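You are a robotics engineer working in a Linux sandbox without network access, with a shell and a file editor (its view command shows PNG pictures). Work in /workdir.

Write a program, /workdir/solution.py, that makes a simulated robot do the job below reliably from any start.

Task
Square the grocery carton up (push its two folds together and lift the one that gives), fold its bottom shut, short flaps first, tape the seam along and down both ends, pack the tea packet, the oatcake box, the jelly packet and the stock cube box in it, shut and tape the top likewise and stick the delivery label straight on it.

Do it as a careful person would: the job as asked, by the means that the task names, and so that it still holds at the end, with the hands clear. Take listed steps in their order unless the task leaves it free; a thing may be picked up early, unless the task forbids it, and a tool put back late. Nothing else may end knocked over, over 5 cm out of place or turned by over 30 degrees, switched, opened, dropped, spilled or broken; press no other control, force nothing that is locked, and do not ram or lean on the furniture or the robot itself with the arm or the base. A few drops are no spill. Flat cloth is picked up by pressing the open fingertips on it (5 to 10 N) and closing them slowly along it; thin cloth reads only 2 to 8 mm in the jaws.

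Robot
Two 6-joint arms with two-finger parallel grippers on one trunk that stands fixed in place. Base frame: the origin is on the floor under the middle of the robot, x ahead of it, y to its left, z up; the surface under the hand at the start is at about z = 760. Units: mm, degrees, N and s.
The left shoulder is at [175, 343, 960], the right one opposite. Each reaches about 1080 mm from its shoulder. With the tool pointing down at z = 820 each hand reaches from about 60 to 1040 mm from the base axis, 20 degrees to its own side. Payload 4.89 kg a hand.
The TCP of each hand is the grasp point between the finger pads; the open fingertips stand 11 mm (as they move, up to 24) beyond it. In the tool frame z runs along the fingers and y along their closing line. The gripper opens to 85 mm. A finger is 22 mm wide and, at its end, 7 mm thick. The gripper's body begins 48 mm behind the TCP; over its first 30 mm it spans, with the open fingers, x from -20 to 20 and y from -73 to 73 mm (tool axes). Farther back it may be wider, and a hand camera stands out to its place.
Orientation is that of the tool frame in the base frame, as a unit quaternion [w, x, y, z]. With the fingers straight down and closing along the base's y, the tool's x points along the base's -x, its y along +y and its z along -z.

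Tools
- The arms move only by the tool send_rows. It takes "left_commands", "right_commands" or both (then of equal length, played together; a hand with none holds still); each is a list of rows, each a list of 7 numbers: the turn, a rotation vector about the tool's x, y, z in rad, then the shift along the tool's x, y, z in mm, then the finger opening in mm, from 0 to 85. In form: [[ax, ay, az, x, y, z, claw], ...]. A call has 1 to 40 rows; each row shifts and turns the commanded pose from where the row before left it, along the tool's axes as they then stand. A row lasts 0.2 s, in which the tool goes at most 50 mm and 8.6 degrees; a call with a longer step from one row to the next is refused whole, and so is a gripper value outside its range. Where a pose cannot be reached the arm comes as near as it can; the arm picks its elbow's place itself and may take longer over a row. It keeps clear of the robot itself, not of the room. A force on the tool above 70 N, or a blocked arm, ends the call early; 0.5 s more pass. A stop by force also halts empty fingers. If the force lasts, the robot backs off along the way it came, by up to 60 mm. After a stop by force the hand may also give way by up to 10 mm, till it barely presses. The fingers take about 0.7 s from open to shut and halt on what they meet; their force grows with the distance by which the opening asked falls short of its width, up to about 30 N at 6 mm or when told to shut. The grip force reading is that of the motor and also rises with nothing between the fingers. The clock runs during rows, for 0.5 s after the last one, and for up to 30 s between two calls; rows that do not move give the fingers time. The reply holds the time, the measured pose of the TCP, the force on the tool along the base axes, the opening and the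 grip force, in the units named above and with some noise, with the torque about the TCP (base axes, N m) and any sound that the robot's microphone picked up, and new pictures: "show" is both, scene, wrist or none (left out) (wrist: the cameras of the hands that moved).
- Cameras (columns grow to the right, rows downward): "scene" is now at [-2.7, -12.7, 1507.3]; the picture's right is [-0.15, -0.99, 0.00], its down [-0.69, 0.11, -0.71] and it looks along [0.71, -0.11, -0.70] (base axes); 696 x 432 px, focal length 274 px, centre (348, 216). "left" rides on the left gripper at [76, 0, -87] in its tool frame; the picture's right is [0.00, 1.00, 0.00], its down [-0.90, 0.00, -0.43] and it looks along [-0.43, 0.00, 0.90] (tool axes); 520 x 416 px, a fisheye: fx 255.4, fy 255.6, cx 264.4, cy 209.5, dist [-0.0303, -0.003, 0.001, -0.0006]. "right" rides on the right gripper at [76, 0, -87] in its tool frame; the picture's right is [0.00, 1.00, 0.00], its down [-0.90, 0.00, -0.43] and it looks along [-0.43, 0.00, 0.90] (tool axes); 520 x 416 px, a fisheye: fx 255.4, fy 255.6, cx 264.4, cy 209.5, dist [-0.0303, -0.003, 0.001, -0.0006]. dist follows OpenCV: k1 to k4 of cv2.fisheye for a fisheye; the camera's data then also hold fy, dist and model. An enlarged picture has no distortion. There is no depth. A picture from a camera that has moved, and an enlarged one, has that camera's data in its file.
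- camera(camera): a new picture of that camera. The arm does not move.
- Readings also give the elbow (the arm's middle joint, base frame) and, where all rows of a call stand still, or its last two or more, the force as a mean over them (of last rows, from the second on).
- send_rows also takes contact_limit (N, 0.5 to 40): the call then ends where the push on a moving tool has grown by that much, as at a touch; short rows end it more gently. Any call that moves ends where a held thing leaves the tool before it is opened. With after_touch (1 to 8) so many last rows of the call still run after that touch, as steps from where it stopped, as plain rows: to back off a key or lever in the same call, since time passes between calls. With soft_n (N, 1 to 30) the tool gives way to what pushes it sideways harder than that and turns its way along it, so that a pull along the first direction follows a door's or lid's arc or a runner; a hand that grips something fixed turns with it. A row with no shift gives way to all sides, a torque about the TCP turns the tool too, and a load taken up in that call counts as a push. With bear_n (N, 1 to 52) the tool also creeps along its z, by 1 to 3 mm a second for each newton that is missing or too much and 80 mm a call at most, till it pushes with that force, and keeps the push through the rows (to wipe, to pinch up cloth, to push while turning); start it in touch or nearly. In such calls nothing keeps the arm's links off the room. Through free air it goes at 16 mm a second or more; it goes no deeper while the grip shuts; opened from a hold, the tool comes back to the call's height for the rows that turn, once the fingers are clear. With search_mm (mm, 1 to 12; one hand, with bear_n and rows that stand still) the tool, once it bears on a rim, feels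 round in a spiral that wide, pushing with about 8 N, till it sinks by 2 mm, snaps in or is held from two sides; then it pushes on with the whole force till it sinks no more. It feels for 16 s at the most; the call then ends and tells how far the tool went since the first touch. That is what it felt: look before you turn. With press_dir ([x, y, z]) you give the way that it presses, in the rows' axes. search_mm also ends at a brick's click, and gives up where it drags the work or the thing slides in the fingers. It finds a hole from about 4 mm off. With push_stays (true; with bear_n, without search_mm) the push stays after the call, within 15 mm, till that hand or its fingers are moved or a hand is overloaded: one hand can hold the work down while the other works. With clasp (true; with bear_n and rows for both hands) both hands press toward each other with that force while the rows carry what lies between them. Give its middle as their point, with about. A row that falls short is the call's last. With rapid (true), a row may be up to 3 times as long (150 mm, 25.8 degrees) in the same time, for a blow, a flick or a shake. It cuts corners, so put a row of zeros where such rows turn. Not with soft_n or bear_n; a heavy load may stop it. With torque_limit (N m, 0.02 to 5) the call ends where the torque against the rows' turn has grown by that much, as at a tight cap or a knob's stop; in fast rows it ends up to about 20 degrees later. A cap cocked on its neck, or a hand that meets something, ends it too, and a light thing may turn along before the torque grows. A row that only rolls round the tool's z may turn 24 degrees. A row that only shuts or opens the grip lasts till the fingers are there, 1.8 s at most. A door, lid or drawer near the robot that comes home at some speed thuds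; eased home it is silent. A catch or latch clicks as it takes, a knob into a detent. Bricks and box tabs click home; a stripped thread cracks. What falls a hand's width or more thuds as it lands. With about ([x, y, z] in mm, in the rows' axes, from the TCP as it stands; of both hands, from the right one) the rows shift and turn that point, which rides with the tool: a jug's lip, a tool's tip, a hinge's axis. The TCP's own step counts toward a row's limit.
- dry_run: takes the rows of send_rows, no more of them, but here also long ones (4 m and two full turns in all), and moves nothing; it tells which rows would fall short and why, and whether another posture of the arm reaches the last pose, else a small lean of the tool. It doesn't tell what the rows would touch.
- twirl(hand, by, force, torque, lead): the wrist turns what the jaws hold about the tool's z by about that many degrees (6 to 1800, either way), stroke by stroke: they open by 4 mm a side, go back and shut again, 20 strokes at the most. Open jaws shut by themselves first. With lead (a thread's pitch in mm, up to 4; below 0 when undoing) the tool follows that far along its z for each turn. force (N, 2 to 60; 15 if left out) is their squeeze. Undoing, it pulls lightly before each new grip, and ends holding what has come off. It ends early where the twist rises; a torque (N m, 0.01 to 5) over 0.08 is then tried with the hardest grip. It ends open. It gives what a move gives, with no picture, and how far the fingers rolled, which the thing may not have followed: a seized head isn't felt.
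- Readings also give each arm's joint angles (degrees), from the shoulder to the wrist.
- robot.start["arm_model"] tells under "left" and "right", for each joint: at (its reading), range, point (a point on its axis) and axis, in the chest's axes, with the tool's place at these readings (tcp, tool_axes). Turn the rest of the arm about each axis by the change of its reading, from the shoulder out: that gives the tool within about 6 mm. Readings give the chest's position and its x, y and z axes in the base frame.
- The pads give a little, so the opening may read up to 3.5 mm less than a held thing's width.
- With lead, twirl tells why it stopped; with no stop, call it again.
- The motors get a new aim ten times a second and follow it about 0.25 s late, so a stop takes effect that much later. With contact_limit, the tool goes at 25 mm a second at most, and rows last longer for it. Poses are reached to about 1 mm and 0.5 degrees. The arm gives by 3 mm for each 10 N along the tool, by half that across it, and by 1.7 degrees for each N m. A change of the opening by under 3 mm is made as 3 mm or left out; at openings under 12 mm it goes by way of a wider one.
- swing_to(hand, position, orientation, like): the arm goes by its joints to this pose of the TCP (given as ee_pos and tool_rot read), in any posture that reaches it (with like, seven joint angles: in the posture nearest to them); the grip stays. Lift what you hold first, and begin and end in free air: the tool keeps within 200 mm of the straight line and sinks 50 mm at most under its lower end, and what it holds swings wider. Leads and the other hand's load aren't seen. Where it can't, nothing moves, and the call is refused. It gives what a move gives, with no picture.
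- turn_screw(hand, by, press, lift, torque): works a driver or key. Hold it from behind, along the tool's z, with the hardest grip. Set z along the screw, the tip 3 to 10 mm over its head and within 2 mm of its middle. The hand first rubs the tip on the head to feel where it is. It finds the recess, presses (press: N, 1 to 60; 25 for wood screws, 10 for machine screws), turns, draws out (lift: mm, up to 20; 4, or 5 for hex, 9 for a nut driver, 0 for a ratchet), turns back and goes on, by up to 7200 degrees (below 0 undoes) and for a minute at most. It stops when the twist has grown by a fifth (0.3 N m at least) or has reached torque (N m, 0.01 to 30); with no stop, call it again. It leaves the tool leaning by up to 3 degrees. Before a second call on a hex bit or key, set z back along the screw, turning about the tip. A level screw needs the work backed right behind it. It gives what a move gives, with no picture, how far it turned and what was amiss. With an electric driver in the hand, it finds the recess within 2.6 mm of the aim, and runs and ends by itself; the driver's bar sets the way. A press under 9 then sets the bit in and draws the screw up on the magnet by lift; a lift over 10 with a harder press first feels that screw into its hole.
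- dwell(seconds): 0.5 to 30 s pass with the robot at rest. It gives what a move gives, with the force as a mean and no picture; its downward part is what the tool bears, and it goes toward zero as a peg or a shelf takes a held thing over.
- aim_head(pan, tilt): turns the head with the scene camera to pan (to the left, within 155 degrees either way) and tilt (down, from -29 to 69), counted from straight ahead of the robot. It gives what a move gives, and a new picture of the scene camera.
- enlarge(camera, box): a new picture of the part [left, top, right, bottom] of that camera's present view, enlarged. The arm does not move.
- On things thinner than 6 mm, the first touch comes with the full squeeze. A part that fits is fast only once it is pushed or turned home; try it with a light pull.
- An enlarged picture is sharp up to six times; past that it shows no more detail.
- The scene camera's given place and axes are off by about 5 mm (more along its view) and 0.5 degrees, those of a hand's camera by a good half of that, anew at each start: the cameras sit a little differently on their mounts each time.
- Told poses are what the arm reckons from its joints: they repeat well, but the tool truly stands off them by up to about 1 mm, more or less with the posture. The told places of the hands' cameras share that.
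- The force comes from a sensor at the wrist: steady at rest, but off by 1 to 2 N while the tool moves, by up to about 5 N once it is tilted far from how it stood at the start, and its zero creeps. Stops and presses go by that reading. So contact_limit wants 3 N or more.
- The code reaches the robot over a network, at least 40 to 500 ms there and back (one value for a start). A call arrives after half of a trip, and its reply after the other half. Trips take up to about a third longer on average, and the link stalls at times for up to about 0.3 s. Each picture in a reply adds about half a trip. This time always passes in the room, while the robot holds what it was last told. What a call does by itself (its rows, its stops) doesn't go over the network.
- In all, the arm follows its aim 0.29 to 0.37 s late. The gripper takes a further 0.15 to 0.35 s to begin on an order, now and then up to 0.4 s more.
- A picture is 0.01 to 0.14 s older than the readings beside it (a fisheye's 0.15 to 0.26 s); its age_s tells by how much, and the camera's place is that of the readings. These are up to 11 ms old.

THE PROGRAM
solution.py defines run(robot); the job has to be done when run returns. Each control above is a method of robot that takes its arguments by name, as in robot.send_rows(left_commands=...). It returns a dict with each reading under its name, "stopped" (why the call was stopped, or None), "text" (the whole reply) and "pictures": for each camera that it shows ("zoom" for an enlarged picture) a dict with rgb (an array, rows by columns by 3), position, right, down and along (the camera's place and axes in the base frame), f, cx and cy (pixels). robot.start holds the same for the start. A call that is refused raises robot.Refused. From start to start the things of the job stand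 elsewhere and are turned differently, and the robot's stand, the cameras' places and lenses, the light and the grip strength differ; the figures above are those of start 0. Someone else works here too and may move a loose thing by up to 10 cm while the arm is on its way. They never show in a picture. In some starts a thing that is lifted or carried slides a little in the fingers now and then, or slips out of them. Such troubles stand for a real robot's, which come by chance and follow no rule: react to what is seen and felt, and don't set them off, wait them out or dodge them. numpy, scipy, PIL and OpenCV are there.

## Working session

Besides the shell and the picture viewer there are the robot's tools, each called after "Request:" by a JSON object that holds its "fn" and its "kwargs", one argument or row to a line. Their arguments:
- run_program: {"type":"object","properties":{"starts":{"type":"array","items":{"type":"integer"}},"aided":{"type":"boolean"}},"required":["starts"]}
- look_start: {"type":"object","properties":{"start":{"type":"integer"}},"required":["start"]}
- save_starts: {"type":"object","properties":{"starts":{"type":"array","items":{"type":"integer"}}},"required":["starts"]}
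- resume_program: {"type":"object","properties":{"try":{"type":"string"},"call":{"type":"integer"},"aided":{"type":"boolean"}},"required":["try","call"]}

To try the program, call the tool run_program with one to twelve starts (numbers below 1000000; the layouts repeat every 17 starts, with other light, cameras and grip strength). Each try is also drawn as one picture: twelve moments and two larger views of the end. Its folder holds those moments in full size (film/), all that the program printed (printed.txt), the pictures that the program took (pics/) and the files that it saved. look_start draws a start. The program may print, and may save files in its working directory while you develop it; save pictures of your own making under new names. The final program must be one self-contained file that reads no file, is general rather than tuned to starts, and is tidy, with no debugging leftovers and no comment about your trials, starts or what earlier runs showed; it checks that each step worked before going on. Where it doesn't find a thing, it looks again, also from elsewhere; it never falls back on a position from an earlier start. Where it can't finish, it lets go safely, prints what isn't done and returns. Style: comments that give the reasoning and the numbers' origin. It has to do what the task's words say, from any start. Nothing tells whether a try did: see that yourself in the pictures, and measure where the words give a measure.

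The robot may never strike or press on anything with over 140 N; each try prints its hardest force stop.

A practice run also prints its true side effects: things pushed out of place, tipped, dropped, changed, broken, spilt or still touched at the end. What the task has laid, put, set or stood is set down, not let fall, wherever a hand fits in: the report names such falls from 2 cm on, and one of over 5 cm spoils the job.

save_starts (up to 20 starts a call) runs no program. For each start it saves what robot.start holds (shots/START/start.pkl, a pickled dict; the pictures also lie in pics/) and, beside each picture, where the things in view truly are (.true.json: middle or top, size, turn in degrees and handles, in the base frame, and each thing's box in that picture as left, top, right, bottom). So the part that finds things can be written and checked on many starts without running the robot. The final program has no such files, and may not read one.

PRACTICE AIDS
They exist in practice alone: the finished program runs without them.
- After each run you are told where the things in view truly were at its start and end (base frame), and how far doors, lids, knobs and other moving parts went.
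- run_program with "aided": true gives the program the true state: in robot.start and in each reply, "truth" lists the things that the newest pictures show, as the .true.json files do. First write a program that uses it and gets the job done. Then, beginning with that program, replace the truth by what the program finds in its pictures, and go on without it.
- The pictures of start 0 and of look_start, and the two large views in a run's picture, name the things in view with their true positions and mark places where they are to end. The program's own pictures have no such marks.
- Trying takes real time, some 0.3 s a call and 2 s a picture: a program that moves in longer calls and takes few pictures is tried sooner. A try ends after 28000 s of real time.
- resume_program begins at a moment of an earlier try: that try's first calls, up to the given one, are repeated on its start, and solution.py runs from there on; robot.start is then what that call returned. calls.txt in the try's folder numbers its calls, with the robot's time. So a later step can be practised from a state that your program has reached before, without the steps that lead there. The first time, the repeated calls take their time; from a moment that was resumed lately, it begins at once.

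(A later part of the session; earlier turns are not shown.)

```bash
cd /workdir/dev; cat sight.py
```

```text
# ---------------------------------------------------------------- finding things in a picture

# Hue (middle and half width, degrees), then the ranges of saturation and brightness. They are wide, since light
# and colour cast vary: colour only tells things apart, edges place them.
COLOURS = {"board": (33, 16, (0.28, 0.9), (0.1, 1)),
           "red": (2, 14, (0.4, 1), (0.25, 1)),
           "tape": (38, 12, (0.55, 1), (0.25, 1)),
           "blue": (212, 25, (0.25, 1), (0.2, 1)),
           "white": (0, 180, (0, 0.25), (0.5, 1)),
           "tea packet": (125, 35, (0.25, 1), (0.2, 1)),
           "oatcake box": (32, 11, (0.4, 1), (0.4, 1)),
           "jelly packet": (4, 13, (0.45, 1), (0.35, 1)),
           "stock cube box": (52, 11, (0.22, 0.8), (0.55, 1))}
DIRECTIONS = 12


class Sighting(namedtuple("Sighting", "spot shapes edges colours")):
    """Where a thing seems to lie, the shapes of its parts, and how well its edges and its colours show there (0 to 1)."""

    @property
    def clear(self):
        return self.edges > 0.36 and self.colours > 0.6


def line(a, b, count=12):
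    """Marks along an edge: rows of place, direction and kind (-1 for an edge, else the number of a colour)."""
    a, b = vec(*a), vec(*b)
    return np.array([[*(a + (b - a) * (i + 0.5) / count), *unit(b - a), -1] for i in range(count)])


def outline(u0, u1, v0, v1, h, count=12):
    corners = [(u0, v0, h), (u1, v0, h), (u1, v1, h), (u0, v1, h)]
    return np.vstack([line(corners[i - 1], corners[i], count) for i in range(4)])


def circle(u, v, h, radius, count=24):
    return np.array([[u + radius * cos(a), v + radius * sin(a), h, -sin(a), cos(a), 0, -1] for a in np.arange(count) * 360 / count])


def painted(colour, marks):
    """The same marks, asking for a colour there and not for an edge."""
    return np.column_stack([marks[:, :6], np.full(len(marks), list(COLOURS).index(colour))])


def likeness(hsv, colour):
    hue, spread, *ranges = COLOURS[colour]
    like = np.clip((spread + 4 - np.abs((hsv[..., 0] - hue + 180) % 360 - 180)) / 8, 0, 1) if spread < 180 else 1.0
    for channel, (low, high) in zip((1, 2), ranges):
        like = like * np.clip(1 + np.minimum(hsv[..., channel] - low, high - hsv[..., channel]) / 0.08, 0, 1)
    return like


class Photo:
    """A hand camera's picture with its fisheye model."""

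    FINGERS, CIRCLE = 240, 255  # open fingers hide the rows below this; the lens's image ends at this radius (px)

    def __init__(self, picture, offset):
        self.rgb, self.lens = picture["rgb"], picture["dist"]
        self.eye = np.array(picture["position"], float) + offset
        self.axes = np.column_stack([picture["right"], picture["down"], picture["along"]])
        self.centre, self.focal = vec(picture["cx"], picture["cy"]), vec(picture["f"], picture["fy"])

    def pixels(self, points):
        ray = (points - self.eye) @ self.axes
        aside = np.hypot(ray[..., 0], ray[..., 1]) + 1e-9
        angle = np.arctan2(aside, ray[..., 2])
        bent = angle * np.polyval([*self.lens[::-1], 1], angle ** 2)
        return self.centre + self.focal * ray[..., :2] * (bent / aside)[..., None]

    def sample(self, points):
        """The colours at an array of points, and which of them are in clear view."""
        at = self.pixels(points).astype(np.float32)
        seen = (at[..., 1] > 2) & (at[..., 1] < self.FINGERS) & (np.linalg.norm(at - self.centre, axis=-1) < self.CIRCLE)
        return cv2.remap(self.rgb.astype(np.float32) / 255, at, None, cv2.INTER_LINEAR, borderMode=cv2.BORDER_REPLICATE), seen


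class Plan:
    """A photo redrawn as if the camera looked straight down, where moving a thing on the table only shifts its marks.

    It holds one map for each direction of an edge and one for each colour, all from 0 to 1.
    """

    FOCAL, HALF, UNSEEN = 330.0, 400, 0.3

    def __init__(self, photo):
        self.photo, self.eye = photo, photo.eye
        x, y = np.meshgrid(*[np.arange(-self.HALF, self.HALF + 1) / self.FOCAL] * 2)
        rgb, seen = photo.sample(self.eye + np.dstack([x, y, -np.ones_like(x)]))
        self.seen = cv2.erode(seen.astype(np.uint8), np.ones((7, 7)), borderValue=0) > 0
        # Shade changes lightness but hardly the tint, so the tint counts double.
        lab = cv2.cvtColor(rgb, cv2.COLOR_RGB2Lab) * np.float32([1, 2, 2])
        x, y = np.meshgrid(*[np.arange(-9.0, 10)] * 2)
        maps = []
        for angle in np.arange(DIRECTIONS) * 180 / DIRECTIONS:
            along, across = x * cos(angle) + y * sin(angle), y * cos(angle) - x * sin(angle)
            kernel = across * np.exp(-(along / 4) ** 2 / 2 - (across / 1.3) ** 2 / 2)
            step = np.linalg.norm(cv2.filter2D(lab, -1, kernel * 2 / np.abs(kernel).sum()), axis=2)
            # A faint edge (a step of 6) counts half as much as the strongest, so that no single one decides.
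            maps.append(step / (step + 6))
        hsv = cv2.cvtColor(cv2.GaussianBlur(rgb, (0, 0), 1.5), cv2.COLOR_RGB2HSV)
        maps += [likeness(hsv, colour) for colour in COLOURS]
        self.sharp = np.where(self.seen, np.array(maps, np.float32), np.float32(self.UNSEEN))
        self.broad = np.array([cv2.dilate(m, np.ones((5, 5))) for m in self.sharp[:DIRECTIONS]] + list(self.sharp[DIRECTIONS:]))

    def lookup(self, marks, spot, shifts):
        """Map, row and column of each mark, for each shift of the spot along the base's x and y."""
        ray = spot.at(0, 0, 0) + marks[:, :3] @ spot.axes.T - self.eye
        way = marks[:, 3:6] @ spot.axes.T
        scale = self.FOCAL / np.maximum(-ray[:, 2], 20)
        flat = way[:, :2] + ray[:, :2] * (way[:, 2] * scale / self.FOCAL)[:, None]
        direction = np.rint(np.arctan2(flat[:, 1], flat[:, 0]) / math.pi * DIRECTIONS).astype(int) % DIRECTIONS
        column, row = (np.clip(np.rint((ray[:, i] + shifts[:, None]) * scale).astype(int) + self.HALF, 0, 2 * self.HALF) for i in (0, 1))
        return np.where(marks[:, 6] < 0, direction, DIRECTIONS + marks[:, 6].astype(int)), row[:, None], column[None]

    def search(self, maps, parts, guess, reach, step, swing, spin):
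        """The best place on a grid for each heading, best first. Each part of a thing takes the shape that suits it best."""
        shifts, found = np.arange(-math.ceil(reach / step), math.ceil(reach / step) + 1) * step, []
        for by in np.arange(-math.ceil(swing / spin), math.ceil(swing / spin) + 1) * spin:
            spot = guess.moved(by=by)
            scores = [np.array([maps[self.lookup(marks, spot, shifts)].sum(-1) for marks in part.values()]) for part in parts]
            total = sum(score.max(0) for score in scores)
            row, column = np.unravel_index(total.argmax(), total.shape)
            shapes = [list(part)[score[:, row, column].argmax()] for part, score in zip(parts, scores)]
            found.append((total.max(), Spot(spot.x + shifts[column], spot.y + shifts[row], spot.heading), shapes))
        return sorted(found, key=lambda f: -f[0])

    def fit(self, parts, guess, reach, swing):
        """Seek a thing (a list of parts, each a dict of shapes) within `reach` mm and `swing` degrees of a guess."""
        marks = np.vstack([next(iter(part.values())) for part in parts])
        # The first grid is as coarse as the broad maps allow: five pixels, also at the thing's far corners.
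        step = 5 * (self.eye[2] - TABLE - marks[:, 2].max()) / self.FOCAL
        spin = math.degrees(1.5 * step / np.abs(marks[:, :2]).max())
        few = [dict(list(part.items())[::2 if len(part) > 2 else 1]) for part in parts]
        rough = self.search(self.broad, few, guess, reach, step, swing, spin)[:4]
        best = max((self.search(self.sharp, parts, f[1], 1.5 * step, step / 4, spin, spin / 3)[0] for f in rough), key=lambda f: f[0])
        _, spot, shapes = self.search(self.sharp, parts, best[1], step / 3, step / 12, spin / 3, spin / 12)[0]
        marks = np.vstack([part[shape] for part, shape in zip(parts, shapes)])
        index = self.lookup(marks, spot, np.zeros(1))
        value, seen, edge = self.sharp[index].ravel(), self.seen[index[1:]].ravel(), marks[:, 6] < 0
        if min(seen[edge].mean(), seen[~edge].mean()) < 0.5:
            return Sighting(spot, shapes, 0.0, 0.0)
        # In a wrong place among straight-edged things many edges still match, so only the weakest third counts.
        edges = np.sort(value[edge & seen])
        return Sighting(spot, shapes, edges[:len(edges) // 3].mean(), value[~edge & seen].mean())


def find_hub(photo, hub, axes):
    """The middle of the tape gun's hub and the gun's axes, from the dark ring between the red hub and the roll.

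    Between two fingers the gun can slide, and turn about their closing line only: four unknowns.
    """
    bearing, radius = np.arange(0, 2 * math.pi, 0.08)[:, None], np.arange(10, 64, 0.2)
    for _ in range(3):
        points = hub + np.dstack([radius * np.cos(bearing), radius * np.sin(bearing)]) @ axes[:, :2].T
        rgb, seen = photo.sample(points)
        hsv = cv2.cvtColor(cv2.blur(rgb, (5, 1)), cv2.COLOR_RGB2HSV)
        inside, outside = np.roll(hsv, 15, 1), np.roll(hsv, -15, 1)
        ring = (np.minimum(inside, outside) - hsv)[..., 2] * likeness(inside, "red") * likeness(outside, "tape") * seen
        rays = (points[np.arange(len(ring)), ring.argmax(1)] - photo.eye)[ring.max(1) > 0.04]
        if len(rays) < len(ring) / 3:
            return None

        def misfit(x):
            middle, normal = hub + x[:3] - photo.eye, turn(axes[:, 1], x[3]) @ axes[:, 2]
            return np.linalg.norm(rays * (middle @ normal / (rays @ normal))[:, None] - middle, axis=1) - HUB_RADIUS

        x = least_squares(misfit, np.zeros(4), loss="soft_l1", f_scale=0.3).x
        hub, axes = hub + x[:3], turn(axes[:, 1], x[3]) @ axes
    return hub, axes


def bare_stretch(photo, carton, track):
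    """At how many of these places (u, h) on the carton's middle line there is no tape.

    Tape is redder than the board beside it: its share of green is a tenth less, in light, shade and gloss alike.
    """
    across = [v * s for v in (8, 12, 16, 36, 40, 44) for s in (-1, 1)]
    rgb, _ = photo.sample(np.array([[carton.at(u, v, h) for v in across] for u, h in track]))
    tape, board = (part.sum(1)[:, 1] / part.sum(1)[:, 0] for part in np.split(rgb, 2, axis=1))
    return int(np.sum(tape > 0.96 * board))


# ---------------------------------------------------------------- what the things look like from above

def lying_carton(skews):
    """The open-ended tube on its front wall, with its end walls at one of these angles; 2 degrees is flat."""
    def shape(skew):
        left, high, far = WIDTH * cos(skew) - LENGTH / 2, WIDTH * sin(skew) + 2 * BOARD, WALL / 2 + FLAP
        foot, right = -LENGTH / 2 - BOARD * sin(skew), left + LENGTH
        marks = [line((right - 1, -far, high), (right - 1, far, high), 20), line((foot, -far, BOARD), (foot, far, BOARD), 20),
                 painted("board", outline(left + 12, right - 12, 12 - far, far - 12, high, 6))]
        for s in (-1, 1):
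            marks += [line((left, s * far, high), (right, s * far, high), 16),
                      line((foot, s * (far - 2), 2 * BOARD), (left, s * (far - 2), high), 8),
                      line((left, s * WALL / 2, high), (left, s * far, high), 5)]
        return np.vstack(marks)

    return [{skew: shape(skew) for skew in skews}]


def open_carton(end):
    """The carton with the four flaps of this end standing up: both borders of each flap's edge."""
    rim, u, v = RIM[end] + FLAP + BOARD / 2, LENGTH / 2, WIDTH / 2
    marks = [painted("board", outline(-u, u, -v, v, rim - 25, 6))]
    for s in (-1, 1):
        for k in (0, BOARD):
            marks += [line((-u, s * (v + k), rim), (u, s * (v + k), rim), 16),
                      line((s * (u + k), -v, rim - BOARD), (s * (u + k), v, rim - BOARD))]
    return [{0: np.vstack(marks)}]


def ajar_carton(end):
    """The carton with its two long flaps sprung back part of the way; 0 degrees is upright, 90 shut."""
    across = vec(LENGTH / 2 - 2, 0, 0)

    def flap(s, angle):
        up, out = vec(0, -s * sin(angle), cos(angle)), vec(0, s * cos(angle), sin(angle)) * BOARD
        crease = vec(0, s * (FLANK - BOARD / 2), RIM[end]) + out / 2
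        tip, face = crease + up * FLAP, crease + up * 60
        return np.vstack([line(tip - across, tip + across), line(tip - out - across, tip - out + across),
                          line(crease - across, crease + across, 16), *[line(crease + k * across, tip + k * across, 10) for k in (-1, 1)],
                          painted("board", line(face - across * 0.8, face + across * 0.8, 8))])

    return [{angle: flap(s, angle) for angle in np.arange(24, 76, 1.5)} for s in (-1, 1)]


def shut_carton(end):
    """The closed end, with the two borders of the tape or with the bare seam."""
    top = RIM[end] + BOARD / 2
    body = np.vstack([outline(1.5 - END, END - 1.5, -FLANK, FLANK, top, 16), painted("board", outline(-105, 105, -70, 70, top, 6))])
    return [{0: body}, {v: np.vstack([line((-END, s * v, top), (END, s * v, top)) for s in (-1, 1)]) for v in (TAPE / 2, 1.5)}]


def carton_on_side():
    """The carton on its side, the open top towards the robot: a wall and its flap face up."""
    u, near, far, top = LENGTH / 2, -WALL / 2 - FLAP, WALL / 2 + BOARD / 2, 2 * FLANK
    return [{0: np.vstack([outline(-u - 1, u + 1, near, far, top, 16), painted("board", outline(12 - u, u - 12, near + 12, far - 12, top, 6))])}]


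def packet(name, floor):
    """One of the goods, face up: a coloured top with a white name panel."""
    long, wide, high = GOODS[name]
    u, v, h = long / 2, wide / 2, floor + high
    return [{0: np.vstack([outline(-u, u, -v, v, h, 10), outline(-0.92 * u, 0.92 * u, -0.33 * v, 0.74 * v, h, 6),
                           *[painted(name, line((-0.9 * u, k * v, h), (0.9 * u, k * v, h), 8)) for k in (-0.88, -0.42, 0.87)],
                           *[painted("white", line((-0.8 * u, k * v, h), (0.8 * u, k * v, h), 4)) for k in (-0.2, 0.62)]])}]


def tape_gun():
    """The gun on its side, about the middle of its handle: a red hub in the roll of tape, and the handle's two sides."""
    u, v, h = HANDLE[1] - HUB[1], HUB[0] - HANDLE[0], GUN_HEIGHT + HUB[2]
    top = GUN_HEIGHT + HANDLE[2]
    return [{0: np.vstack([circle(u, v, h, HUB_RADIUS), circle(u, v, h, ROLL_RADIUS), painted("red", circle(u, v, h, 28, 10)),
                           painted("tape", circle(u, v, h, 46, 10)),
                           *[line((k, -60, top - 3), (k, 60, top - 3), 14) for k in (-10.5, 10.5)]])}]


def label(h, slopes=((0, 0),), overhang=0):
    """The label, its blue heading towards +v and its other end at the height h.

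    Held by that end, it starts at a slope and sags by a further angle, as a beam does under its own weight.
    What overhangs the feeder is white on the white table, and has no edges to go by.
    """
    def shape(slope, sag):
        u, part = LABEL[0] / 2, np.arange(0.5, LABEL[1]) / LABEL[1]
        angles = np.radians(slope + sag * (1 - (1 - part) ** 3))
        spine = np.cumsum(np.column_stack([0 * part, np.cos(angles), -np.sin(angles)]), axis=0) + vec(0, -LABEL[1] / 2, h)

        def at(across, along):
            return spine[along] + vec(across, 0, 0)

        return np.vstack([*[line(at(-u, k), at(u, k), 10) for k in (0, 90, 113) if k >= overhang],
                          *[line(at(s * u, k), at(s * u, k + 28), 4) for s in (-1, 1) for k in range(overhang, 85, 28)],
                          *[painted("blue", line(at(-u, k), at(u, k), 6)) for k in (94, 109)],
                          *[painted("white", line(at(k, 30), at(k, 85), 6)) for k in (3 - u, u - 3)]])

    return [{slope: shape(*slope) for slope in slopes}]
```

```bash
cd /workdir/dev; cat eyes.py; cat dbg.py
```

```text
# ---------------------------------------------------------------- looking

BASE = Spot(0, 0, 0)
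CAMERA_AT = vec(76, 0, -87)
# At this height of the TCP the hands pass over the carton however it stands (272 mm with all flaps out).
CRUISE = 320.0

# Each state of the carton: what it looks like, and from where (u, v, h) the camera sees it whole.
# The squared tube is seen from its left, since from above its skew hardly shows.
CARTON = {"flat": (lying_carton([2]), (85, 0, 440)),
          "skewed": (lying_carton(range(14, 67)), (40, 0, 490)),
          "square": (lying_carton(range(68, 93)), (-180, 0, 500)),
          "on its side": (carton_on_side(), (0, -42, 500)),
          **{end + " " + state: (model(end), (0, 0, RIM[end] + 305))
             for end in RIM for state, model in (("open", open_carton), ("ajar", ajar_carton), ("shut", shut_carton))}}
# The other things: what each looks like, and the hand that works with it.
THINGS = {**{name: (packet(name, TRAY_FLOOR), "left") for name in GOODS},
          "tape gun": (tape_gun(), "right"), "label": (label(FEEDER, overhang=28), "right")}


def home(hand):
    return BASE.tip((SIDE[hand] * 400, 560, CRUISE + 10), -UP, (0, -1, 0), 85)


def aloft(pose):
    """A pose raised to the cruising height, where the arms reach only about 760 mm ahead."""
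    x, y, z = pose[0]
    return (vec(min(x, 760), y, max(z, TABLE + CRUISE)), *pose[1:])


class Eyes(Rig):
    """Finds the things with the hands' cameras and keeps where each was last seen."""

    def __init__(self, robot):
        super().__init__(robot)
        self.offset = {h: np.zeros(3) for h in HANDS}
        self.spots = {}
        self.carton, self.state, self.skew = None, "flat", 2.0
        self.plan = None

    def fly(self, hand, *poses, **options):
        """Up, across and down to the first pose, and on through the others."""
        ends, over = (self.pose(hand), poses[0]), []
        if np.linalg.norm((ends[0][0] - ends[1][0])[:2]) > 40:
            over = [aloft(end) for end in ends if end[0][2] < TABLE + CRUISE - 15]
        self.travel(**{hand: over + list(poses)}, **options)

    def rest(self, *hands):
        """Park the hands high and to their sides, out of each other's way."""
        ways = {h: [aloft(self.pose(h)), home(h)] for h in hands if np.linalg.norm(self.pose(h)[0] - home(h)[0]) > 10}
        if ways:
            self.travel(**ways)

    def photo(self, hand):
        # A picture may be 0.26 s old and the arm 0.37 s late: let it stand first.
        self.move(**{hand: [self.here(hand)]})
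        return Photo(self.robot.camera(camera=hand)["pictures"][hand], self.pose(hand)[1] @ self.offset[hand])

    def look(self, hand, eye, side):
        """Look down from `eye`, or from as near to it as the arm reaches, with the camera on the hand's side at that bearing."""
        self.rest(*[h for h in HANDS if h != hand and h not in self.carries])
        inward = unit(self.arm[hand].point[1] - eye)
        shortcuts = [(nearer, swing) for nearer in range(0, 300, 15) for swing in range(-60, 61, 15)]
        for nearer, swing in sorted(shortcuts, key=lambda s: s[0] + abs(s[1])):
            # The camera sees from 21 degrees outside the tool's axis to the fingertips, 32 inside: a lean of 6 evens that out.
            out = vec(cos(side + swing), sin(side + swing), 0)
            R = frame(out * sin(6) - UP * cos(6), out)
            pose = eye + inward * nearer - R @ CAMERA_AT, R, 85
            if self.arm[hand].reaches(pose):
                self.fly(hand, pose)
                self.plan = Plan(self.photo(hand))
                return self.plan
        raise Trouble("the %s camera cannot get to where it has to look" % hand)

    def find(self, name, hand, looks, state, guess, side):
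        """Look until a thing shows clearly, in one of its states, from right where that state is best seen.

        It may have been moved by 100 mm since the last look; if it doesn't show within that, look from all round.
        """
        for u, v in ((0, 0), (0, -120), (0, 120), (-160, 0), (160, 0)):
            spot = guess.moved(u, v)
            for _ in range(3):
                eye = spot.at(*looks[state][1])
                plan = self.look(hand, eye, side)
                fits = {key: plan.fit(parts, spot, 110, 90 if u or v else 24) for key, (parts, _) in looks.items()}
                best = max(fits, key=lambda key: fits[key].edges * fits[key].clear)
                if not fits[best].clear:
                    break
                state, spot = best, fits[best].spot
                if np.linalg.norm(spot.at(*looks[state][1]) - eye) < 30:
                    return state, fits[best]
        raise Trouble("the %s is nowhere to be seen" % name)

    def see(self, name, side=90):
        parts, hand = THINGS[name]
        self.spots[name] = self.find(name, hand, {name: (parts, (0, 0, 330))}, name, self.spots[name], side)[1].spot
        return self.spots[name]

    def see_carton(self, *states):
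        """Find the carton, and tell which of these states it is in."""
        expected = self.state if self.state in states else states[0]
        self.state, seen = self.find("carton", "left", {s: CARTON[s] for s in states}, expected, self.carton, self.carton.heading)
        self.carton, self.skew = seen.spot, seen.shapes[0]
        return self.state

    def scan(self, hand):
        """Look over the hand's half of the table from high up, and move on while one of its things is missing."""
        things = {name: parts for name, (parts, user) in THINGS.items() if user == hand}
        for ahead, aside in ((780, 300), (780, 550), (780, 50), (650, 300), (900, 300)):
            middle = BASE.moved(SIDE[hand] * aside, ahead)
            plan = self.look(hand, middle.at(0, 0, 520), -SIDE[hand] * 25)
            for name in things.keys() - self.spots.keys():
                seen = plan.fit(things[name], middle, 300, 45)
                if seen.clear:
                    self.spots[name] = seen.spot
            if things.keys() <= self.spots.keys():
                return
        raise Trouble("nowhere to be seen: " + ", ".join(things.keys() - self.spots.keys()))

    def calibrate(self, name):
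        """Find the few millimetres by which a camera sits off its told place, from three looks at one thing.

        An error across the view changes sign when the hand is rolled by half a turn; one along it shows as parallax.
        """
        parts, hand = THINGS[name]
        height = TABLE + parts[0][0][:, 2].mean()
        for _ in range(3):
            spot, rows, places = self.see(name), [], []
            for v, side in ((120, 90), (-120, 90), (0, -90)):
                plan = self.look(hand, spot.at(0, v, 330), side)
                seen = plan.fit(parts, spot, 25, 6)
                places += [seen.spot.x, seen.spot.y]
                slant = (places[-2:] - plan.eye[:2]) / (plan.eye[2] - height)
                rows.append(np.hstack([np.eye(2), -np.column_stack([np.eye(2), slant]) @ self.pose(hand)[1]]))
            (_, _, *offset), misfit, *_ = np.linalg.lstsq(np.vstack(rows), places, rcond=None)
            # The cameras are off by about 3 mm; at over 12, or if the looks don't agree, the thing itself has moved.
            if seen.clear and misfit < 3 ** 2 and np.linalg.norm(offset) < 12:
                self.offset[hand] += offset
                return
        raise Trouble("the looks at the %s don't agree" % name)


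import json, pickle, os, sys, time
np.set_printoptions(precision=1, suppress=True, linewidth=250)
def log(*a):
    with open('log.txt', 'a') as f: f.write(' '.join(str(x) for x in a) + '\n')
def fmt(v): return ','.join('%.1f' % x for x in v)
def truth(r): return {t['name'].replace('grocery carton ', ''): t for t in r.get('truth', [])}
def tr(r):
    T = truth(r); out = []
    for n in sorted(T):
        t = T[n]
        if 'now' in t: out.append('%s=%.0f' % (''.join(w[0] for w in n.split()), t['now']))
        elif n == 'inside': out.append('in %s y%s' % (t.get('top'), t.get('yaw')))
    return ' '.join(out)
def caller():
    f = sys._getframe(2); names = []
    while f:
        n = f.f_code.co_name
        if n not in ('send', 'move', 'call', 'together', 'travel', '<lambda>', 'run', 'photo', 'run_steps', 'fly', 'achieve', 'look', 'find') and f.f_globals is globals(): names.append('%s:%d' % (n, f.f_lineno))
        f = f.f_back
    return '<'.join(names[:2])
class Counted:
    def __init__(s, robot, n=0): s._r = robot; s.n = n; s.start = robot.start; s.Refused = robot.Refused; s.job = None; s.peek = None; s.box = (270, 120, 420, 240); s.known = {}
    def __getattr__(s, name):
        f = getattr(s._r, name)
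        def call(**kw):
            s.n += 1; r = f(**kw); g = s.job; who = caller()
            line = '%d t%.0f %s' % (s.n, r.get('t', 0), who)
            if r.get('pictures'): s.last = r
            if name == 'send_rows':
                for h in HANDS:
                    F = np.array(r[h + '_ft_force'])
                    if h + '_commands' in kw or np.linalg.norm(F) > 6.5:
                        p = np.array(r[h + '_ee_pos']); e = p - g.aim[h][0]
                        line += ' |%s %s' % (h[0], ','.join('%.0f' % x for x in p)) + (' e' + fmt(e) if np.abs(e).max() > 1.5 else '') + ' F' + fmt(F) + ' w%.0f' % r[h + '_width']
            else:
                line += ' ' + name + ' ' + tr(r)
                for k, t in truth(r).items():
                    if 'size' in t and 'centre' in t:
                        v = np.array([*t['centre'], t['yaw'], t.get('tilt', 0)])
                        if k in s.known and np.abs(v - s.known[k]).max() > 3 and max(v[2], s.known[k][2]) < (850 if 'gun' in k else 9999): line += '\n    MOVED %s %s -> %s' % (k, fmt(s.known[k]), fmt(v))
                        s.known[k] = v
                for k, p in r['pictures'].items():
                    pickle.dump(dict(pic=p, truth=truth(r), who=who, now={k: v for k, v in g.now.items() if k not in ('pictures', 'truth')}, state=snapshot(g)), open('pic_%03d.pkl' % s.n, 'wb'))
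            odd = [l.replace('the force on the tool changed by as much as was asked', 'TOUCH').split('; the commanded')[0][:160] for l in r['text'].splitlines() if not l.startswith(('t:', 'left_', 'right_', 'chest', 'head pan', 'left joints', 'right joints'))]
            log(line, *(odd if name == 'send_rows' else []))
            if name == 'send_rows' and s.peek and s.peek(who):
                s.n += 1; q = s._r.enlarge(camera='scene', box=list(s.box)); log('   ', s.n, 'peek', tr(q))
            return r
        return call
def snapshot(g):
    def enc(v):
        if isinstance(v, Spot): return ('Spot', v.x, v.y, v.heading)
        if isinstance(v, dict): return {k: enc(x) for k, x in v.items()}
        return v
    return {k: enc(v) for k, v in g.__dict__.items() if k not in ('robot', 'now', 'arm', 'plan')}
def restore(g, s):
    def dec(v):
        if isinstance(v, tuple) and len(v) == 4 and isinstance(v[0], str) and v[0] == 'Spot': return Spot(*v[1:])
        if isinstance(v, dict): return {k: dec(x) for k, x in v.items()}
        return v
    g.__dict__.update({k: dec(v) for k, v in s.items()})
def shot(g, box=(250, 110, 430, 250)):
    try: return g.robot.enlarge(camera='scene', box=list(box))
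    except Exception as e: log('no shot', e)
def wrap(a, about=0.0, period=180.0): return (a - about + period / 2) % period - period / 2 + about
def box_truth(T):
    for k in ('top flap', 'bottom flap', 'wall'):
        if 'left ' + k in T and 'right ' + k in T:
            key = 'centre' if k == 'wall' else 'pivot'
            a, b = np.array(T['left ' + k][key]), np.array(T['right ' + k][key]); d = a - b
            return Spot(*((a + b) / 2)[:2], wrap(math.degrees(math.atan2(d[1], d[0])) - 90))
    for k in ('top flap', 'bottom flap'):
        if 'front ' + k in T and 'back ' + k in T:
            a, b = np.array(T['front ' + k]['pivot']), np.array(T['back ' + k]['pivot']); d = a - b
            return Spot(*((a + b) / 2)[:2], wrap(math.degrees(math.atan2(d[1], d[0]))))
    i = T['inside']; return Spot(*i['top'][:2], wrap(i['yaw'] + 90))
def tube_truth(T):
    i = T['inside']; return Spot(*i['top'][:2], wrap(i['yaw'] + 90)).moved(v=44.3), (T['left wall']['now'] if 'left wall' in T else 180 - T['back wall']['now'])
def true_spot(T, name, state):
    if name == 'carton': return tube_truth(T)[0] if state in ('flat', 'skewed', 'square') else box_truth(T)
    if name == 'tape gun': t = T['red tape gun']; return Spot(*t['handles'][0][:2], t['yaw']).moved(u=-1, v=6)
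    t = T['delivery label' if name == 'label' else name]; return Spot(*t['centre'][:2], t['yaw'] + 90)
_fit = Plan.fit
def fit_logged(s, parts, guess, reach, swing):
    t0 = time.time(); r = _fit(s, parts, guess, reach, swing)
    name = [k for k, v in {**CARTON, **THINGS}.items() if v[0] is parts] or [sys._getframe(1).f_code.co_name]
    log('    fit', name[0], r.spot, [x if isinstance(x, tuple) else float(x) for x in r.shapes], 'q %.2f %.2f' % r[2:], '%.1fs' % (time.time() - t0)); return r
Plan.fit = fit_logged
_bare = bare_stretch
def bare_stretch(photo, carton, track):
    rgb, _ = photo.sample(np.array([[carton.at(u, v * s, h) for v in (8, 12, 16, 36, 40, 44) for s in (-1, 1)] for u, h in track]))
    tape, board = (part.sum(1)[:, 1] / part.sum(1)[:, 0] for part in np.split(rgb, 2, axis=1))
    n = _bare(photo, carton, track); log('    bare', n, np.percentile(100 * tape / board, [0, 50, 90, 100]).round()); return n
def print(*a): log('PRINT', *a)
class Dev(Job):
    def find(s, name, *a):
        state, seen = super().find(name, *a)
        try: t = true_spot(truth(s.robot.last), name, state); log('   SEEN', name, state, 'err', fmt(t.local(seen.spot.at(0, 0, 0))[:2]), '%.1f' % wrap(seen.spot.heading - t.heading))
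        except KeyError: log('   SEEN', name, state)
        return state, seen
    def calibrate(s, name):
        super().calibrate(name); log('   OFFSET', s.offset[THINGS[name][1]])
    def measure_gun(s):
        hub = super().measure_gun(); o, t = s.gun_in_hand; T = truth(s.robot.last); p, R = s.pose('right')
        log('   GUN turn %.1f grip' % math.degrees(math.atan2(t[2, 0], t[0, 0])), -t.T @ o, 'err', s.hub_error, 'true handle', 'red tape gun' in T and t.T @ (R.T @ (np.array(T['red tape gun']['handles'][0]) - p) - o)); return hub
def run_steps(robot, source=None, first=0, last=99, cls=None, peek=None):
    c = Counted(robot); c.peek = peek and (lambda who: re.search(peek, who))
    if source:
        s = pickle.load(open('/workdir/runs/%s/ck_%d.pkl' % (source, first), 'rb'))
        c.start = {**s['start'], **robot.start}; c.n = s['n']
    g = (cls or Dev)(c); c.job = g
    if source: restore(g, s['state'])
    for i, (name, done, work) in enumerate(g.steps()):
        if i < first: continue
        pickle.dump(dict(n=c.n, state=snapshot(g), start={k: c.start[k] for k in ('arm_model', 'chest position')}), open('ck_%d.pkl' % i, 'wb'))
        log('==== STEP', i, name, 'from call', c.n, 'real %.0f' % (time.time() % 100000))
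        if i > last: return g
        try:
            if not g.achieve(done, work): log('GAVE UP', name); return g
        except Exception as e:
            import traceback; log(traceback.format_exc(limit=-4)); shot(g); return g
    g.withdraw(); log('ALL DONE', 'real %.0f' % (time.time() % 100000))
    return g
def mid(robot, source, step, n):
    c = Counted(robot); s = pickle.load(open('/workdir/runs/%s/ck_%d.pkl' % (source, step), 'rb'))
    c.start = {**s['start'], **robot.start}; c.n = n
    g = Dev(c); c.job = g; restore(g, s['state']); g.settle(); g.opening = {h: g.width(h) for h in HANDS}
    return g
```

```bash
cd /workdir/dev; sed -n 1,290p job.py
```

```text
# ---------------------------------------------------------------- the job

TRIES = 4
FINGER = 11.0
GUN_GRIP = vec(-188, 33, 7)
GUN_TO_TOOL = frame((sin(20), 0, -cos(20)), (1, 0, 0))
STACK = {"tea packet": -48.0, "oatcake box": -48.0, "jelly packet": 62.0, "stock cube box": 62.0}
LABEL_AT, LABEL_PINCH = -46.0, 13.0


class Job(Eyes):
    def __init__(self, robot):
        super().__init__(robot)
        self.work = self.near = None
        self.taken = {}
        self.gun_in_hand, self.hub_error = None, None
        self.packed = []

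    def steps(self):
        """Each step's name, the look that tells whether it is done, and the work."""
        def becomes(before, after):
            return lambda: self.see_carton(before, after) == after

        def close(end):
            return [("fold the %s flaps" % end, becomes(end + " open", end + " ajar"), lambda: self.fold_flaps(end)),
                    ("tape the " + end, lambda: self.is_taped(end), lambda: self.tape(end))]

        return [("find the things", lambda: self.work is not None, self.survey),
                ("open the carton", becomes("flat", "skewed"), self.open_tube),
                ("square the carton", becomes("skewed", "square"), self.overbend),
                ("stand the carton bottom up", becomes("square", "bottom open"), self.stand_bottom_up),
                *close("bottom"),
                ("tip the carton on its side", becomes("bottom shut", "on its side"), lambda: self.tip_over(MIDDLE["bottom"], FLANK, "on its side")),
                ("stand the carton upright", becomes("on its side", "top open"), lambda: self.tip_over(FLANK, MIDDLE["top"], "top open")),
                *[("pack the " + name, lambda name=name: self.is_packed(name), lambda name=name: self.pack(name)) for name in GOODS],
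                *close("top"),
                ("stick the label on", self.is_labelled, self.stick_label)]

    def achieve(self, done, work):
        """Look, work and look again until a step is done; False if it won't be."""
        for tries in range(TRIES + 1):
            try:
                if done():
                    return True
                if tries < TRIES:
                    work()
            except (Trouble, self.robot.Refused) as trouble:
                print("Trouble:", trouble)
                if not self.withdraw():
                    break
        return False

    def withdraw(self):
        """Let go of the carton, put back what else the hands hold, and park them; False if they can't get clear."""
        for _ in range(4):
            try:
                self.settle()
                if "carton" in self.carries.values():
                    self.carries = {}
                    self.together([[self.here(h, -UP * 60) for h in HANDS]], step=3, contact_limit=4)
                low = [h for h in HANDS if self.aim[h][0][2] < TABLE + CRUISE]
                self.grip(**{h: self.opening[h] if h in self.carries else np.clip(self.width(h) + 12, 30, 85) for h in HANDS})
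                for hand in low:
                    ahead = self.gun_in_hand[1][:, 0] if self.carries.get(hand) == "tape gun" else UP
                    # Back the way that the fingers or the gun point, as far as there is room.
                    with suppress(Trouble):
                        self.move(**{hand: [self.here(hand, -self.aim[hand][1] @ ahead * 55)]}, step=10)
                self.rest(*[h for h in HANDS if h not in self.carries])
                for hand in list(self.carries):
                    self.put_back(hand)
                self.rest(*HANDS)
                return True
            except (Trouble, self.robot.Refused) as trouble:
                print("Trouble:", trouble)
        return False

    def take(self, hand, name, opening):
        """Note what the hand has just gripped, and how to put it back."""
        self.carries[hand], self.taken[hand] = name, (*self.pose(hand), opening)

    def put_back(self, hand):
        place, R, opening = self.taken[hand]
        self.fly(hand, (place + UP * 200, R))
        if self.carries[hand] == "tape gun":
            self.measure_gun()
            place, R, _ = self.gun_pose(*self.gun_rest)
        self.travel(**{hand: [(place + UP * 22, R)]}, step=25)
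        self.touch(hand, -UP * 30, 7)
        del self.carries[hand]
        self.grip(**{hand: opening})
        self.move(**{hand: [self.here(hand, UP * 100)]})

    def survey(self):
        self.rest(*HANDS)
        self.scan("left")
        self.calibrate(min(GOODS, key=lambda name: self.spots[name].x))
        self.scan("right")
        self.calibrate("tape gun")
        x, y = np.median([(self.spots[name].x, self.spots[name].y) for name in GOODS], axis=0)
        self.carton = Spot(x, y - 250, 0)
        self.work = Spot(min(x - 60, 742), -40, 30)
        self.near = Spot(self.work.x - 25, self.work.y + 5, 0)

    # ------------------------------------------------------------ squaring

    def open_tube(self):
        row = np.median([self.carton.local(self.spots[name].at(0, 0, 0))[0] for name in GOODS])
        lack = row + 85 + 42 + LENGTH / 2
        if lack > 2:
            self.slide_flat(lack)
            self.see_carton("flat")
        c = self.carton
        self.rest(*HANDS)

        def stop(u, h=0.0, lean=7.0):
            return c.tip((u - 2 * FINGER * cos(lean), -27, h), (sin(lean), 0, -cos(lean)), (-1, 0, 0), 30, (FINGER, 0))

        def push(u, h=0.0):
            return c.tip((u, -27, h + 2 * FINGER * sin(25)), (-sin(25), 0, -cos(25)), (-1, 0, 0), 30, (FINGER, 0))

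        left, right = -LENGTH / 2 - 6, LENGTH / 2 + WIDTH + 8
        self.travel(left=[stop(left, 200), stop(left, 30)], right=[push(right, 200), push(right, 30)])
        self.settle()
        self.move(left=[stop(left, 18)] * 2, right=[push(right, 18)] * 2)
        for hand in HANDS:
            went = self.touch(hand, -UP * 22, 3)
            if went is None or went < 15.5:
                raise Trouble("a finger did not reach the table beside the carton's fold")
        if self.touch("right", -c.U * 30, 5) is None:
            raise Trouble("the fingers did not find the carton's folds")
        left_at, right_at = self.aim["left"][0] - stop(0)[0], self.aim["right"][0] - push(0)[0]

        def folds(angle):
            shift = min(90.0, WIDTH * (1 - cos(angle)))
            squeeze = np.interp(angle, [12, 30], [9.5, 2])
            lean = np.interp(angle, [20, 50, 95], [7, 12, 30])
            rise = WIDTH * (sin(angle) - sin(2)) + np.interp(angle, [2, 10], [0, 3])
            return (shifted(stop(shift, 0, lean), left_at),
                    shifted(push(shift - squeeze - WIDTH * (1 - cos(angle)), rise), right_at))

        self.together([folds(2)] * 3)
        for angles in (np.arange(3, 21), np.arange(24, 101, 4)):
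            if self.together([folds(a) for a in angles], step=10, contact_limit=20):
                raise Trouble("the carton did not give")
        self.carton, self.state = c.moved(u=90 - 6), "skewed"
        arc = [self.here("right", WIDTH * (c.U * (cos(a) - cos(100)) + UP * (sin(a) - sin(100)))) for a in range(96, 47, -4)]
        self.move(right=arc, step=12)
        self.move(right=[self.here("right", c.U * 35 - UP * 10)], step=4)
        self.move(left=[self.here("left", -c.U * 10), self.here("left", -c.U * 20 + UP * 200)], right=[self.here("right", c.U * 10), self.here("right", c.U * 10 + UP * 120)])

    def slide_flat(self, by):
        c = self.carton
        poses = [c.tip((u, 0, 30), -UP, (0, -1, 0), 60) for u in (-70, 230)]
        self.travel(left=[shifted(poses[0], UP * 150), poses[0]], right=[shifted(poses[1], UP * 150), poses[1]])
        for hand in HANDS:
            if self.touch(hand, -UP * 30, 4, 3) is None:
                raise Trouble("the flat carton is not under the fingers")
        press = -UP * 3
        self.together([[self.here(h, d) for h in HANDS] for d in [press] * 2 + [press + c.U * (by + 1)] * 3 + [c.U * by + UP * 10]], step=6)
        self.together([[self.here(h, UP * 150) for h in HANDS]])
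        self.carton = c.moved(u=by)

    def overbend(self):
        c = self.carton
        self.rest(*HANDS)

        def pin(v, h):
            return c.tip((20, v, h), (0, sin(50), -cos(50)), (0, -1, 0), 50, (FINGER, 0))

        def wall(angle, gap=0.0):
            if angle < 90:
                u, h = WIDTH * cos(angle) + BOARD * sin(angle), WIDTH * sin(angle) - 20
            else:
                u, h = 150 * cos(angle) + BOARD * sin(angle), 150 * sin(angle) - BOARD * cos(angle)
            return c.tip((LENGTH / 2 + u + gap, 0, BOARD + h), -UP, (-1, 0, 0), 50, (FINGER, 0))

        end = -WALL / 2 - FLAP
        self.travel(left=[pin(end - 65, 150), pin(end - 30, 12)], right=[shifted(wall(self.skew, 25), UP * 150), wall(self.skew, 25)])
        self.move(left=[pin(end + 9, 12)] * 2)
        if self.touch("left", -UP * 15) is None:
            raise Trouble("the fingers did not find the flap to hold the carton by")
        self.move(left=[self.here("left", -UP * 5)] * 2)
        self.move(right=[wall(a) for a in np.linspace(self.skew, 126, 18)], step=12)
        self.move(right=[wall(a) for a in (130, 134, 138, 140, 140, 140)], step=4)
        self.state = "square"
        self.move(right=[wall(a) for a in np.linspace(130, 56, 16)], step=12)
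        self.move(left=[self.here("left", UP * 25), self.here("left", UP * 40 - c.V * 80), self.here("left", UP * 250 - c.V * 80)],
                  right=[self.here("right", c.U * 20), self.here("right", c.U * 40 + UP * 80), self.here("right", c.U * 40 + UP * 160)])

    # ------------------------------------------------------------ turning it over

    def roll(self, hold, start, before, after):
        """Lift the held carton, turn its near side up on the way to its near place, and lower it till it stands.

        `before` and `after` are the heights of its middle, so its lowest edge keeps the same gap all the way.
        """
        def between(t, clear):
            spot = start.towards(self.near, t)
            return hold(spot.at(0, 0, before * cos(90 * t) + after * sin(90 * t) + clear), spot.axes @ turn((1, 0, 0), -90 * t))

        self.carries = dict.fromkeys(HANDS, "carton")
        self.together([between(0, 22)], step=6)
        self.together([between(t, 22) for t in np.linspace(0, 1, 19)[1:]] + [between(1, 10)] * 3, step=15)
        if not self.together([between(1, -8)], step=2, contact_limit=4):
            raise Trouble("the carton did not come to stand on the table")
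        self.carries, self.carton = {}, self.near

    def stand_bottom_up(self):
        c, skew = self.carton, self.skew
        self.rest(*HANDS)

        def pinch(middle, axes, skew=90.0, back=0.0, opening=0.0):
            along, out = vec(cos(skew), 0, sin(skew)), vec(sin(skew), 0, -cos(skew))
            R = axes @ frame(vec(0, cos(11), 0) - along * sin(11), -along)
            return [(middle + axes @ (SIDE[h] * (vec(LENGTH / 2, 0, 0) + out * BOARD / 2) + along * 22 - vec(0, 122 + back, 0)), R, opening)
                    for h in HANDS]

        middle = c.at(WIDTH / 2 * cos(skew), 0, BOARD + WIDTH / 2 * sin(skew))
        before = pinch(middle, c.axes, skew, 50, 44)
        above = [(p + UP * 150, turn(c.U, -35) @ R, o) for p, R, o in before]
        self.travel(left=[above[0], before[0]], right=[above[1], before[1]])
        self.settle()
        if self.together([pinch(middle, c.axes, skew, 0, 44)], step=5, contact_limit=8):
            raise Trouble("a finger met the edge of a flap")
        self.grip(left=0, right=0)
        if not all(1.5 < self.width(h) < 6 for h in HANDS):
            raise Trouble("a short flap is not between the fingers")
        self.carries = dict.fromkeys(HANDS, "carton")
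        self.together([pinch(middle + UP * 12, c.axes, skew), pinch(middle + UP * 22, c.axes)], step=5)
        self.roll(pinch, Spot(*middle[:2], c.heading), FLANK, MIDDLE["bottom"])
        self.state = "bottom open"
        self.grip(left=40, right=40)
        self.together([[self.here(h, UP * 55) for h in HANDS]])

    def over_ends(self):
        c = self.carton
        return [(c.at(SIDE[h] * (END + 70), -50, 290), c.axes @ frame((-SIDE[h] * 0.4, 0.4, -1), (SIDE[h], 0, 0)), 70) for h in HANDS]

    def clasp(self, height, slant, squeeze):
        """Take the carton between the open fingertips of both hands, by its end walls. Gives the hands' poses for a pose of it."""
        c = self.carton
        self.rest(*HANDS)

        def hold(middle, axes, reach):
            poses = []
            for hand in HANDS:
                out = vec(SIDE[hand], 0, 0)
                R = axes @ frame(vec(0, sin(slant), -cos(slant)) * cos(30) - out * sin(30), out)
                poses.append((middle + axes @ out * reach - R @ vec(-FINGER, 0, tip_reach(70)), R, 70))
            return poses

        middle = c.at(0, 0, height)
        beside = hold(middle, c.axes, END + 15)
        self.travel(**{h: [above, shifted(pose, SIDE[h] * c.U * 30 + UP * 70), pose] for h, above, pose in zip(HANDS, self.over_ends(), beside)})
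        self.settle()
        if not self.together([hold(middle, c.axes, END - 8)], step=2, contact_limit=4):
            raise Trouble("the carton is not between the hands")
        closed = (self.aim["right"][0] - beside[1][0] - self.aim["left"][0] + beside[0][0]) @ c.U
        reach = END + 15 + closed / 2
        if reach > END + 6:
            raise Trouble("a hand met the carton too early")
        self.together([hold(middle, c.axes, reach - squeeze)] * 3, step=2)
        return lambda at, axes: hold(at, axes, reach - squeeze)

    def unclasp(self):
        out = self.carton.U
        self.together([[self.here(h, SIDE[h] * out * 15) for h in HANDS]] * 2, step=5)
        self.together([[self.here(h, SIDE[h] * out * 25 + UP * 60) for h in HANDS], self.over_ends()])

    def slide_to(self, goal, height):
        """Slide the standing carton to a place, unless it is about there."""
        start = self.carton
        if start.apart(goal) > 20 or abs(start.heading - goal.heading) > 6:
            hold = self.clasp(height, 15, 3.5)
            way = [start.towards(goal, t) for t in (*np.linspace(0, 1, 9)[1:], 1)]
            self.together([hold(spot.at(0, 0, height), spot.axes) for spot in way], step=12)
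            self.carton = goal
            self.unclasp()
            self.see_carton(self.state)

    def tip_over(self, before, after, state):
        self.slide_to(self.near, before)
        self.roll(self.clasp(before, 78, 3.5), self.carton, before, after)
        self.state = state
        self.unclasp()

    # ------------------------------------------------------------ folding
```

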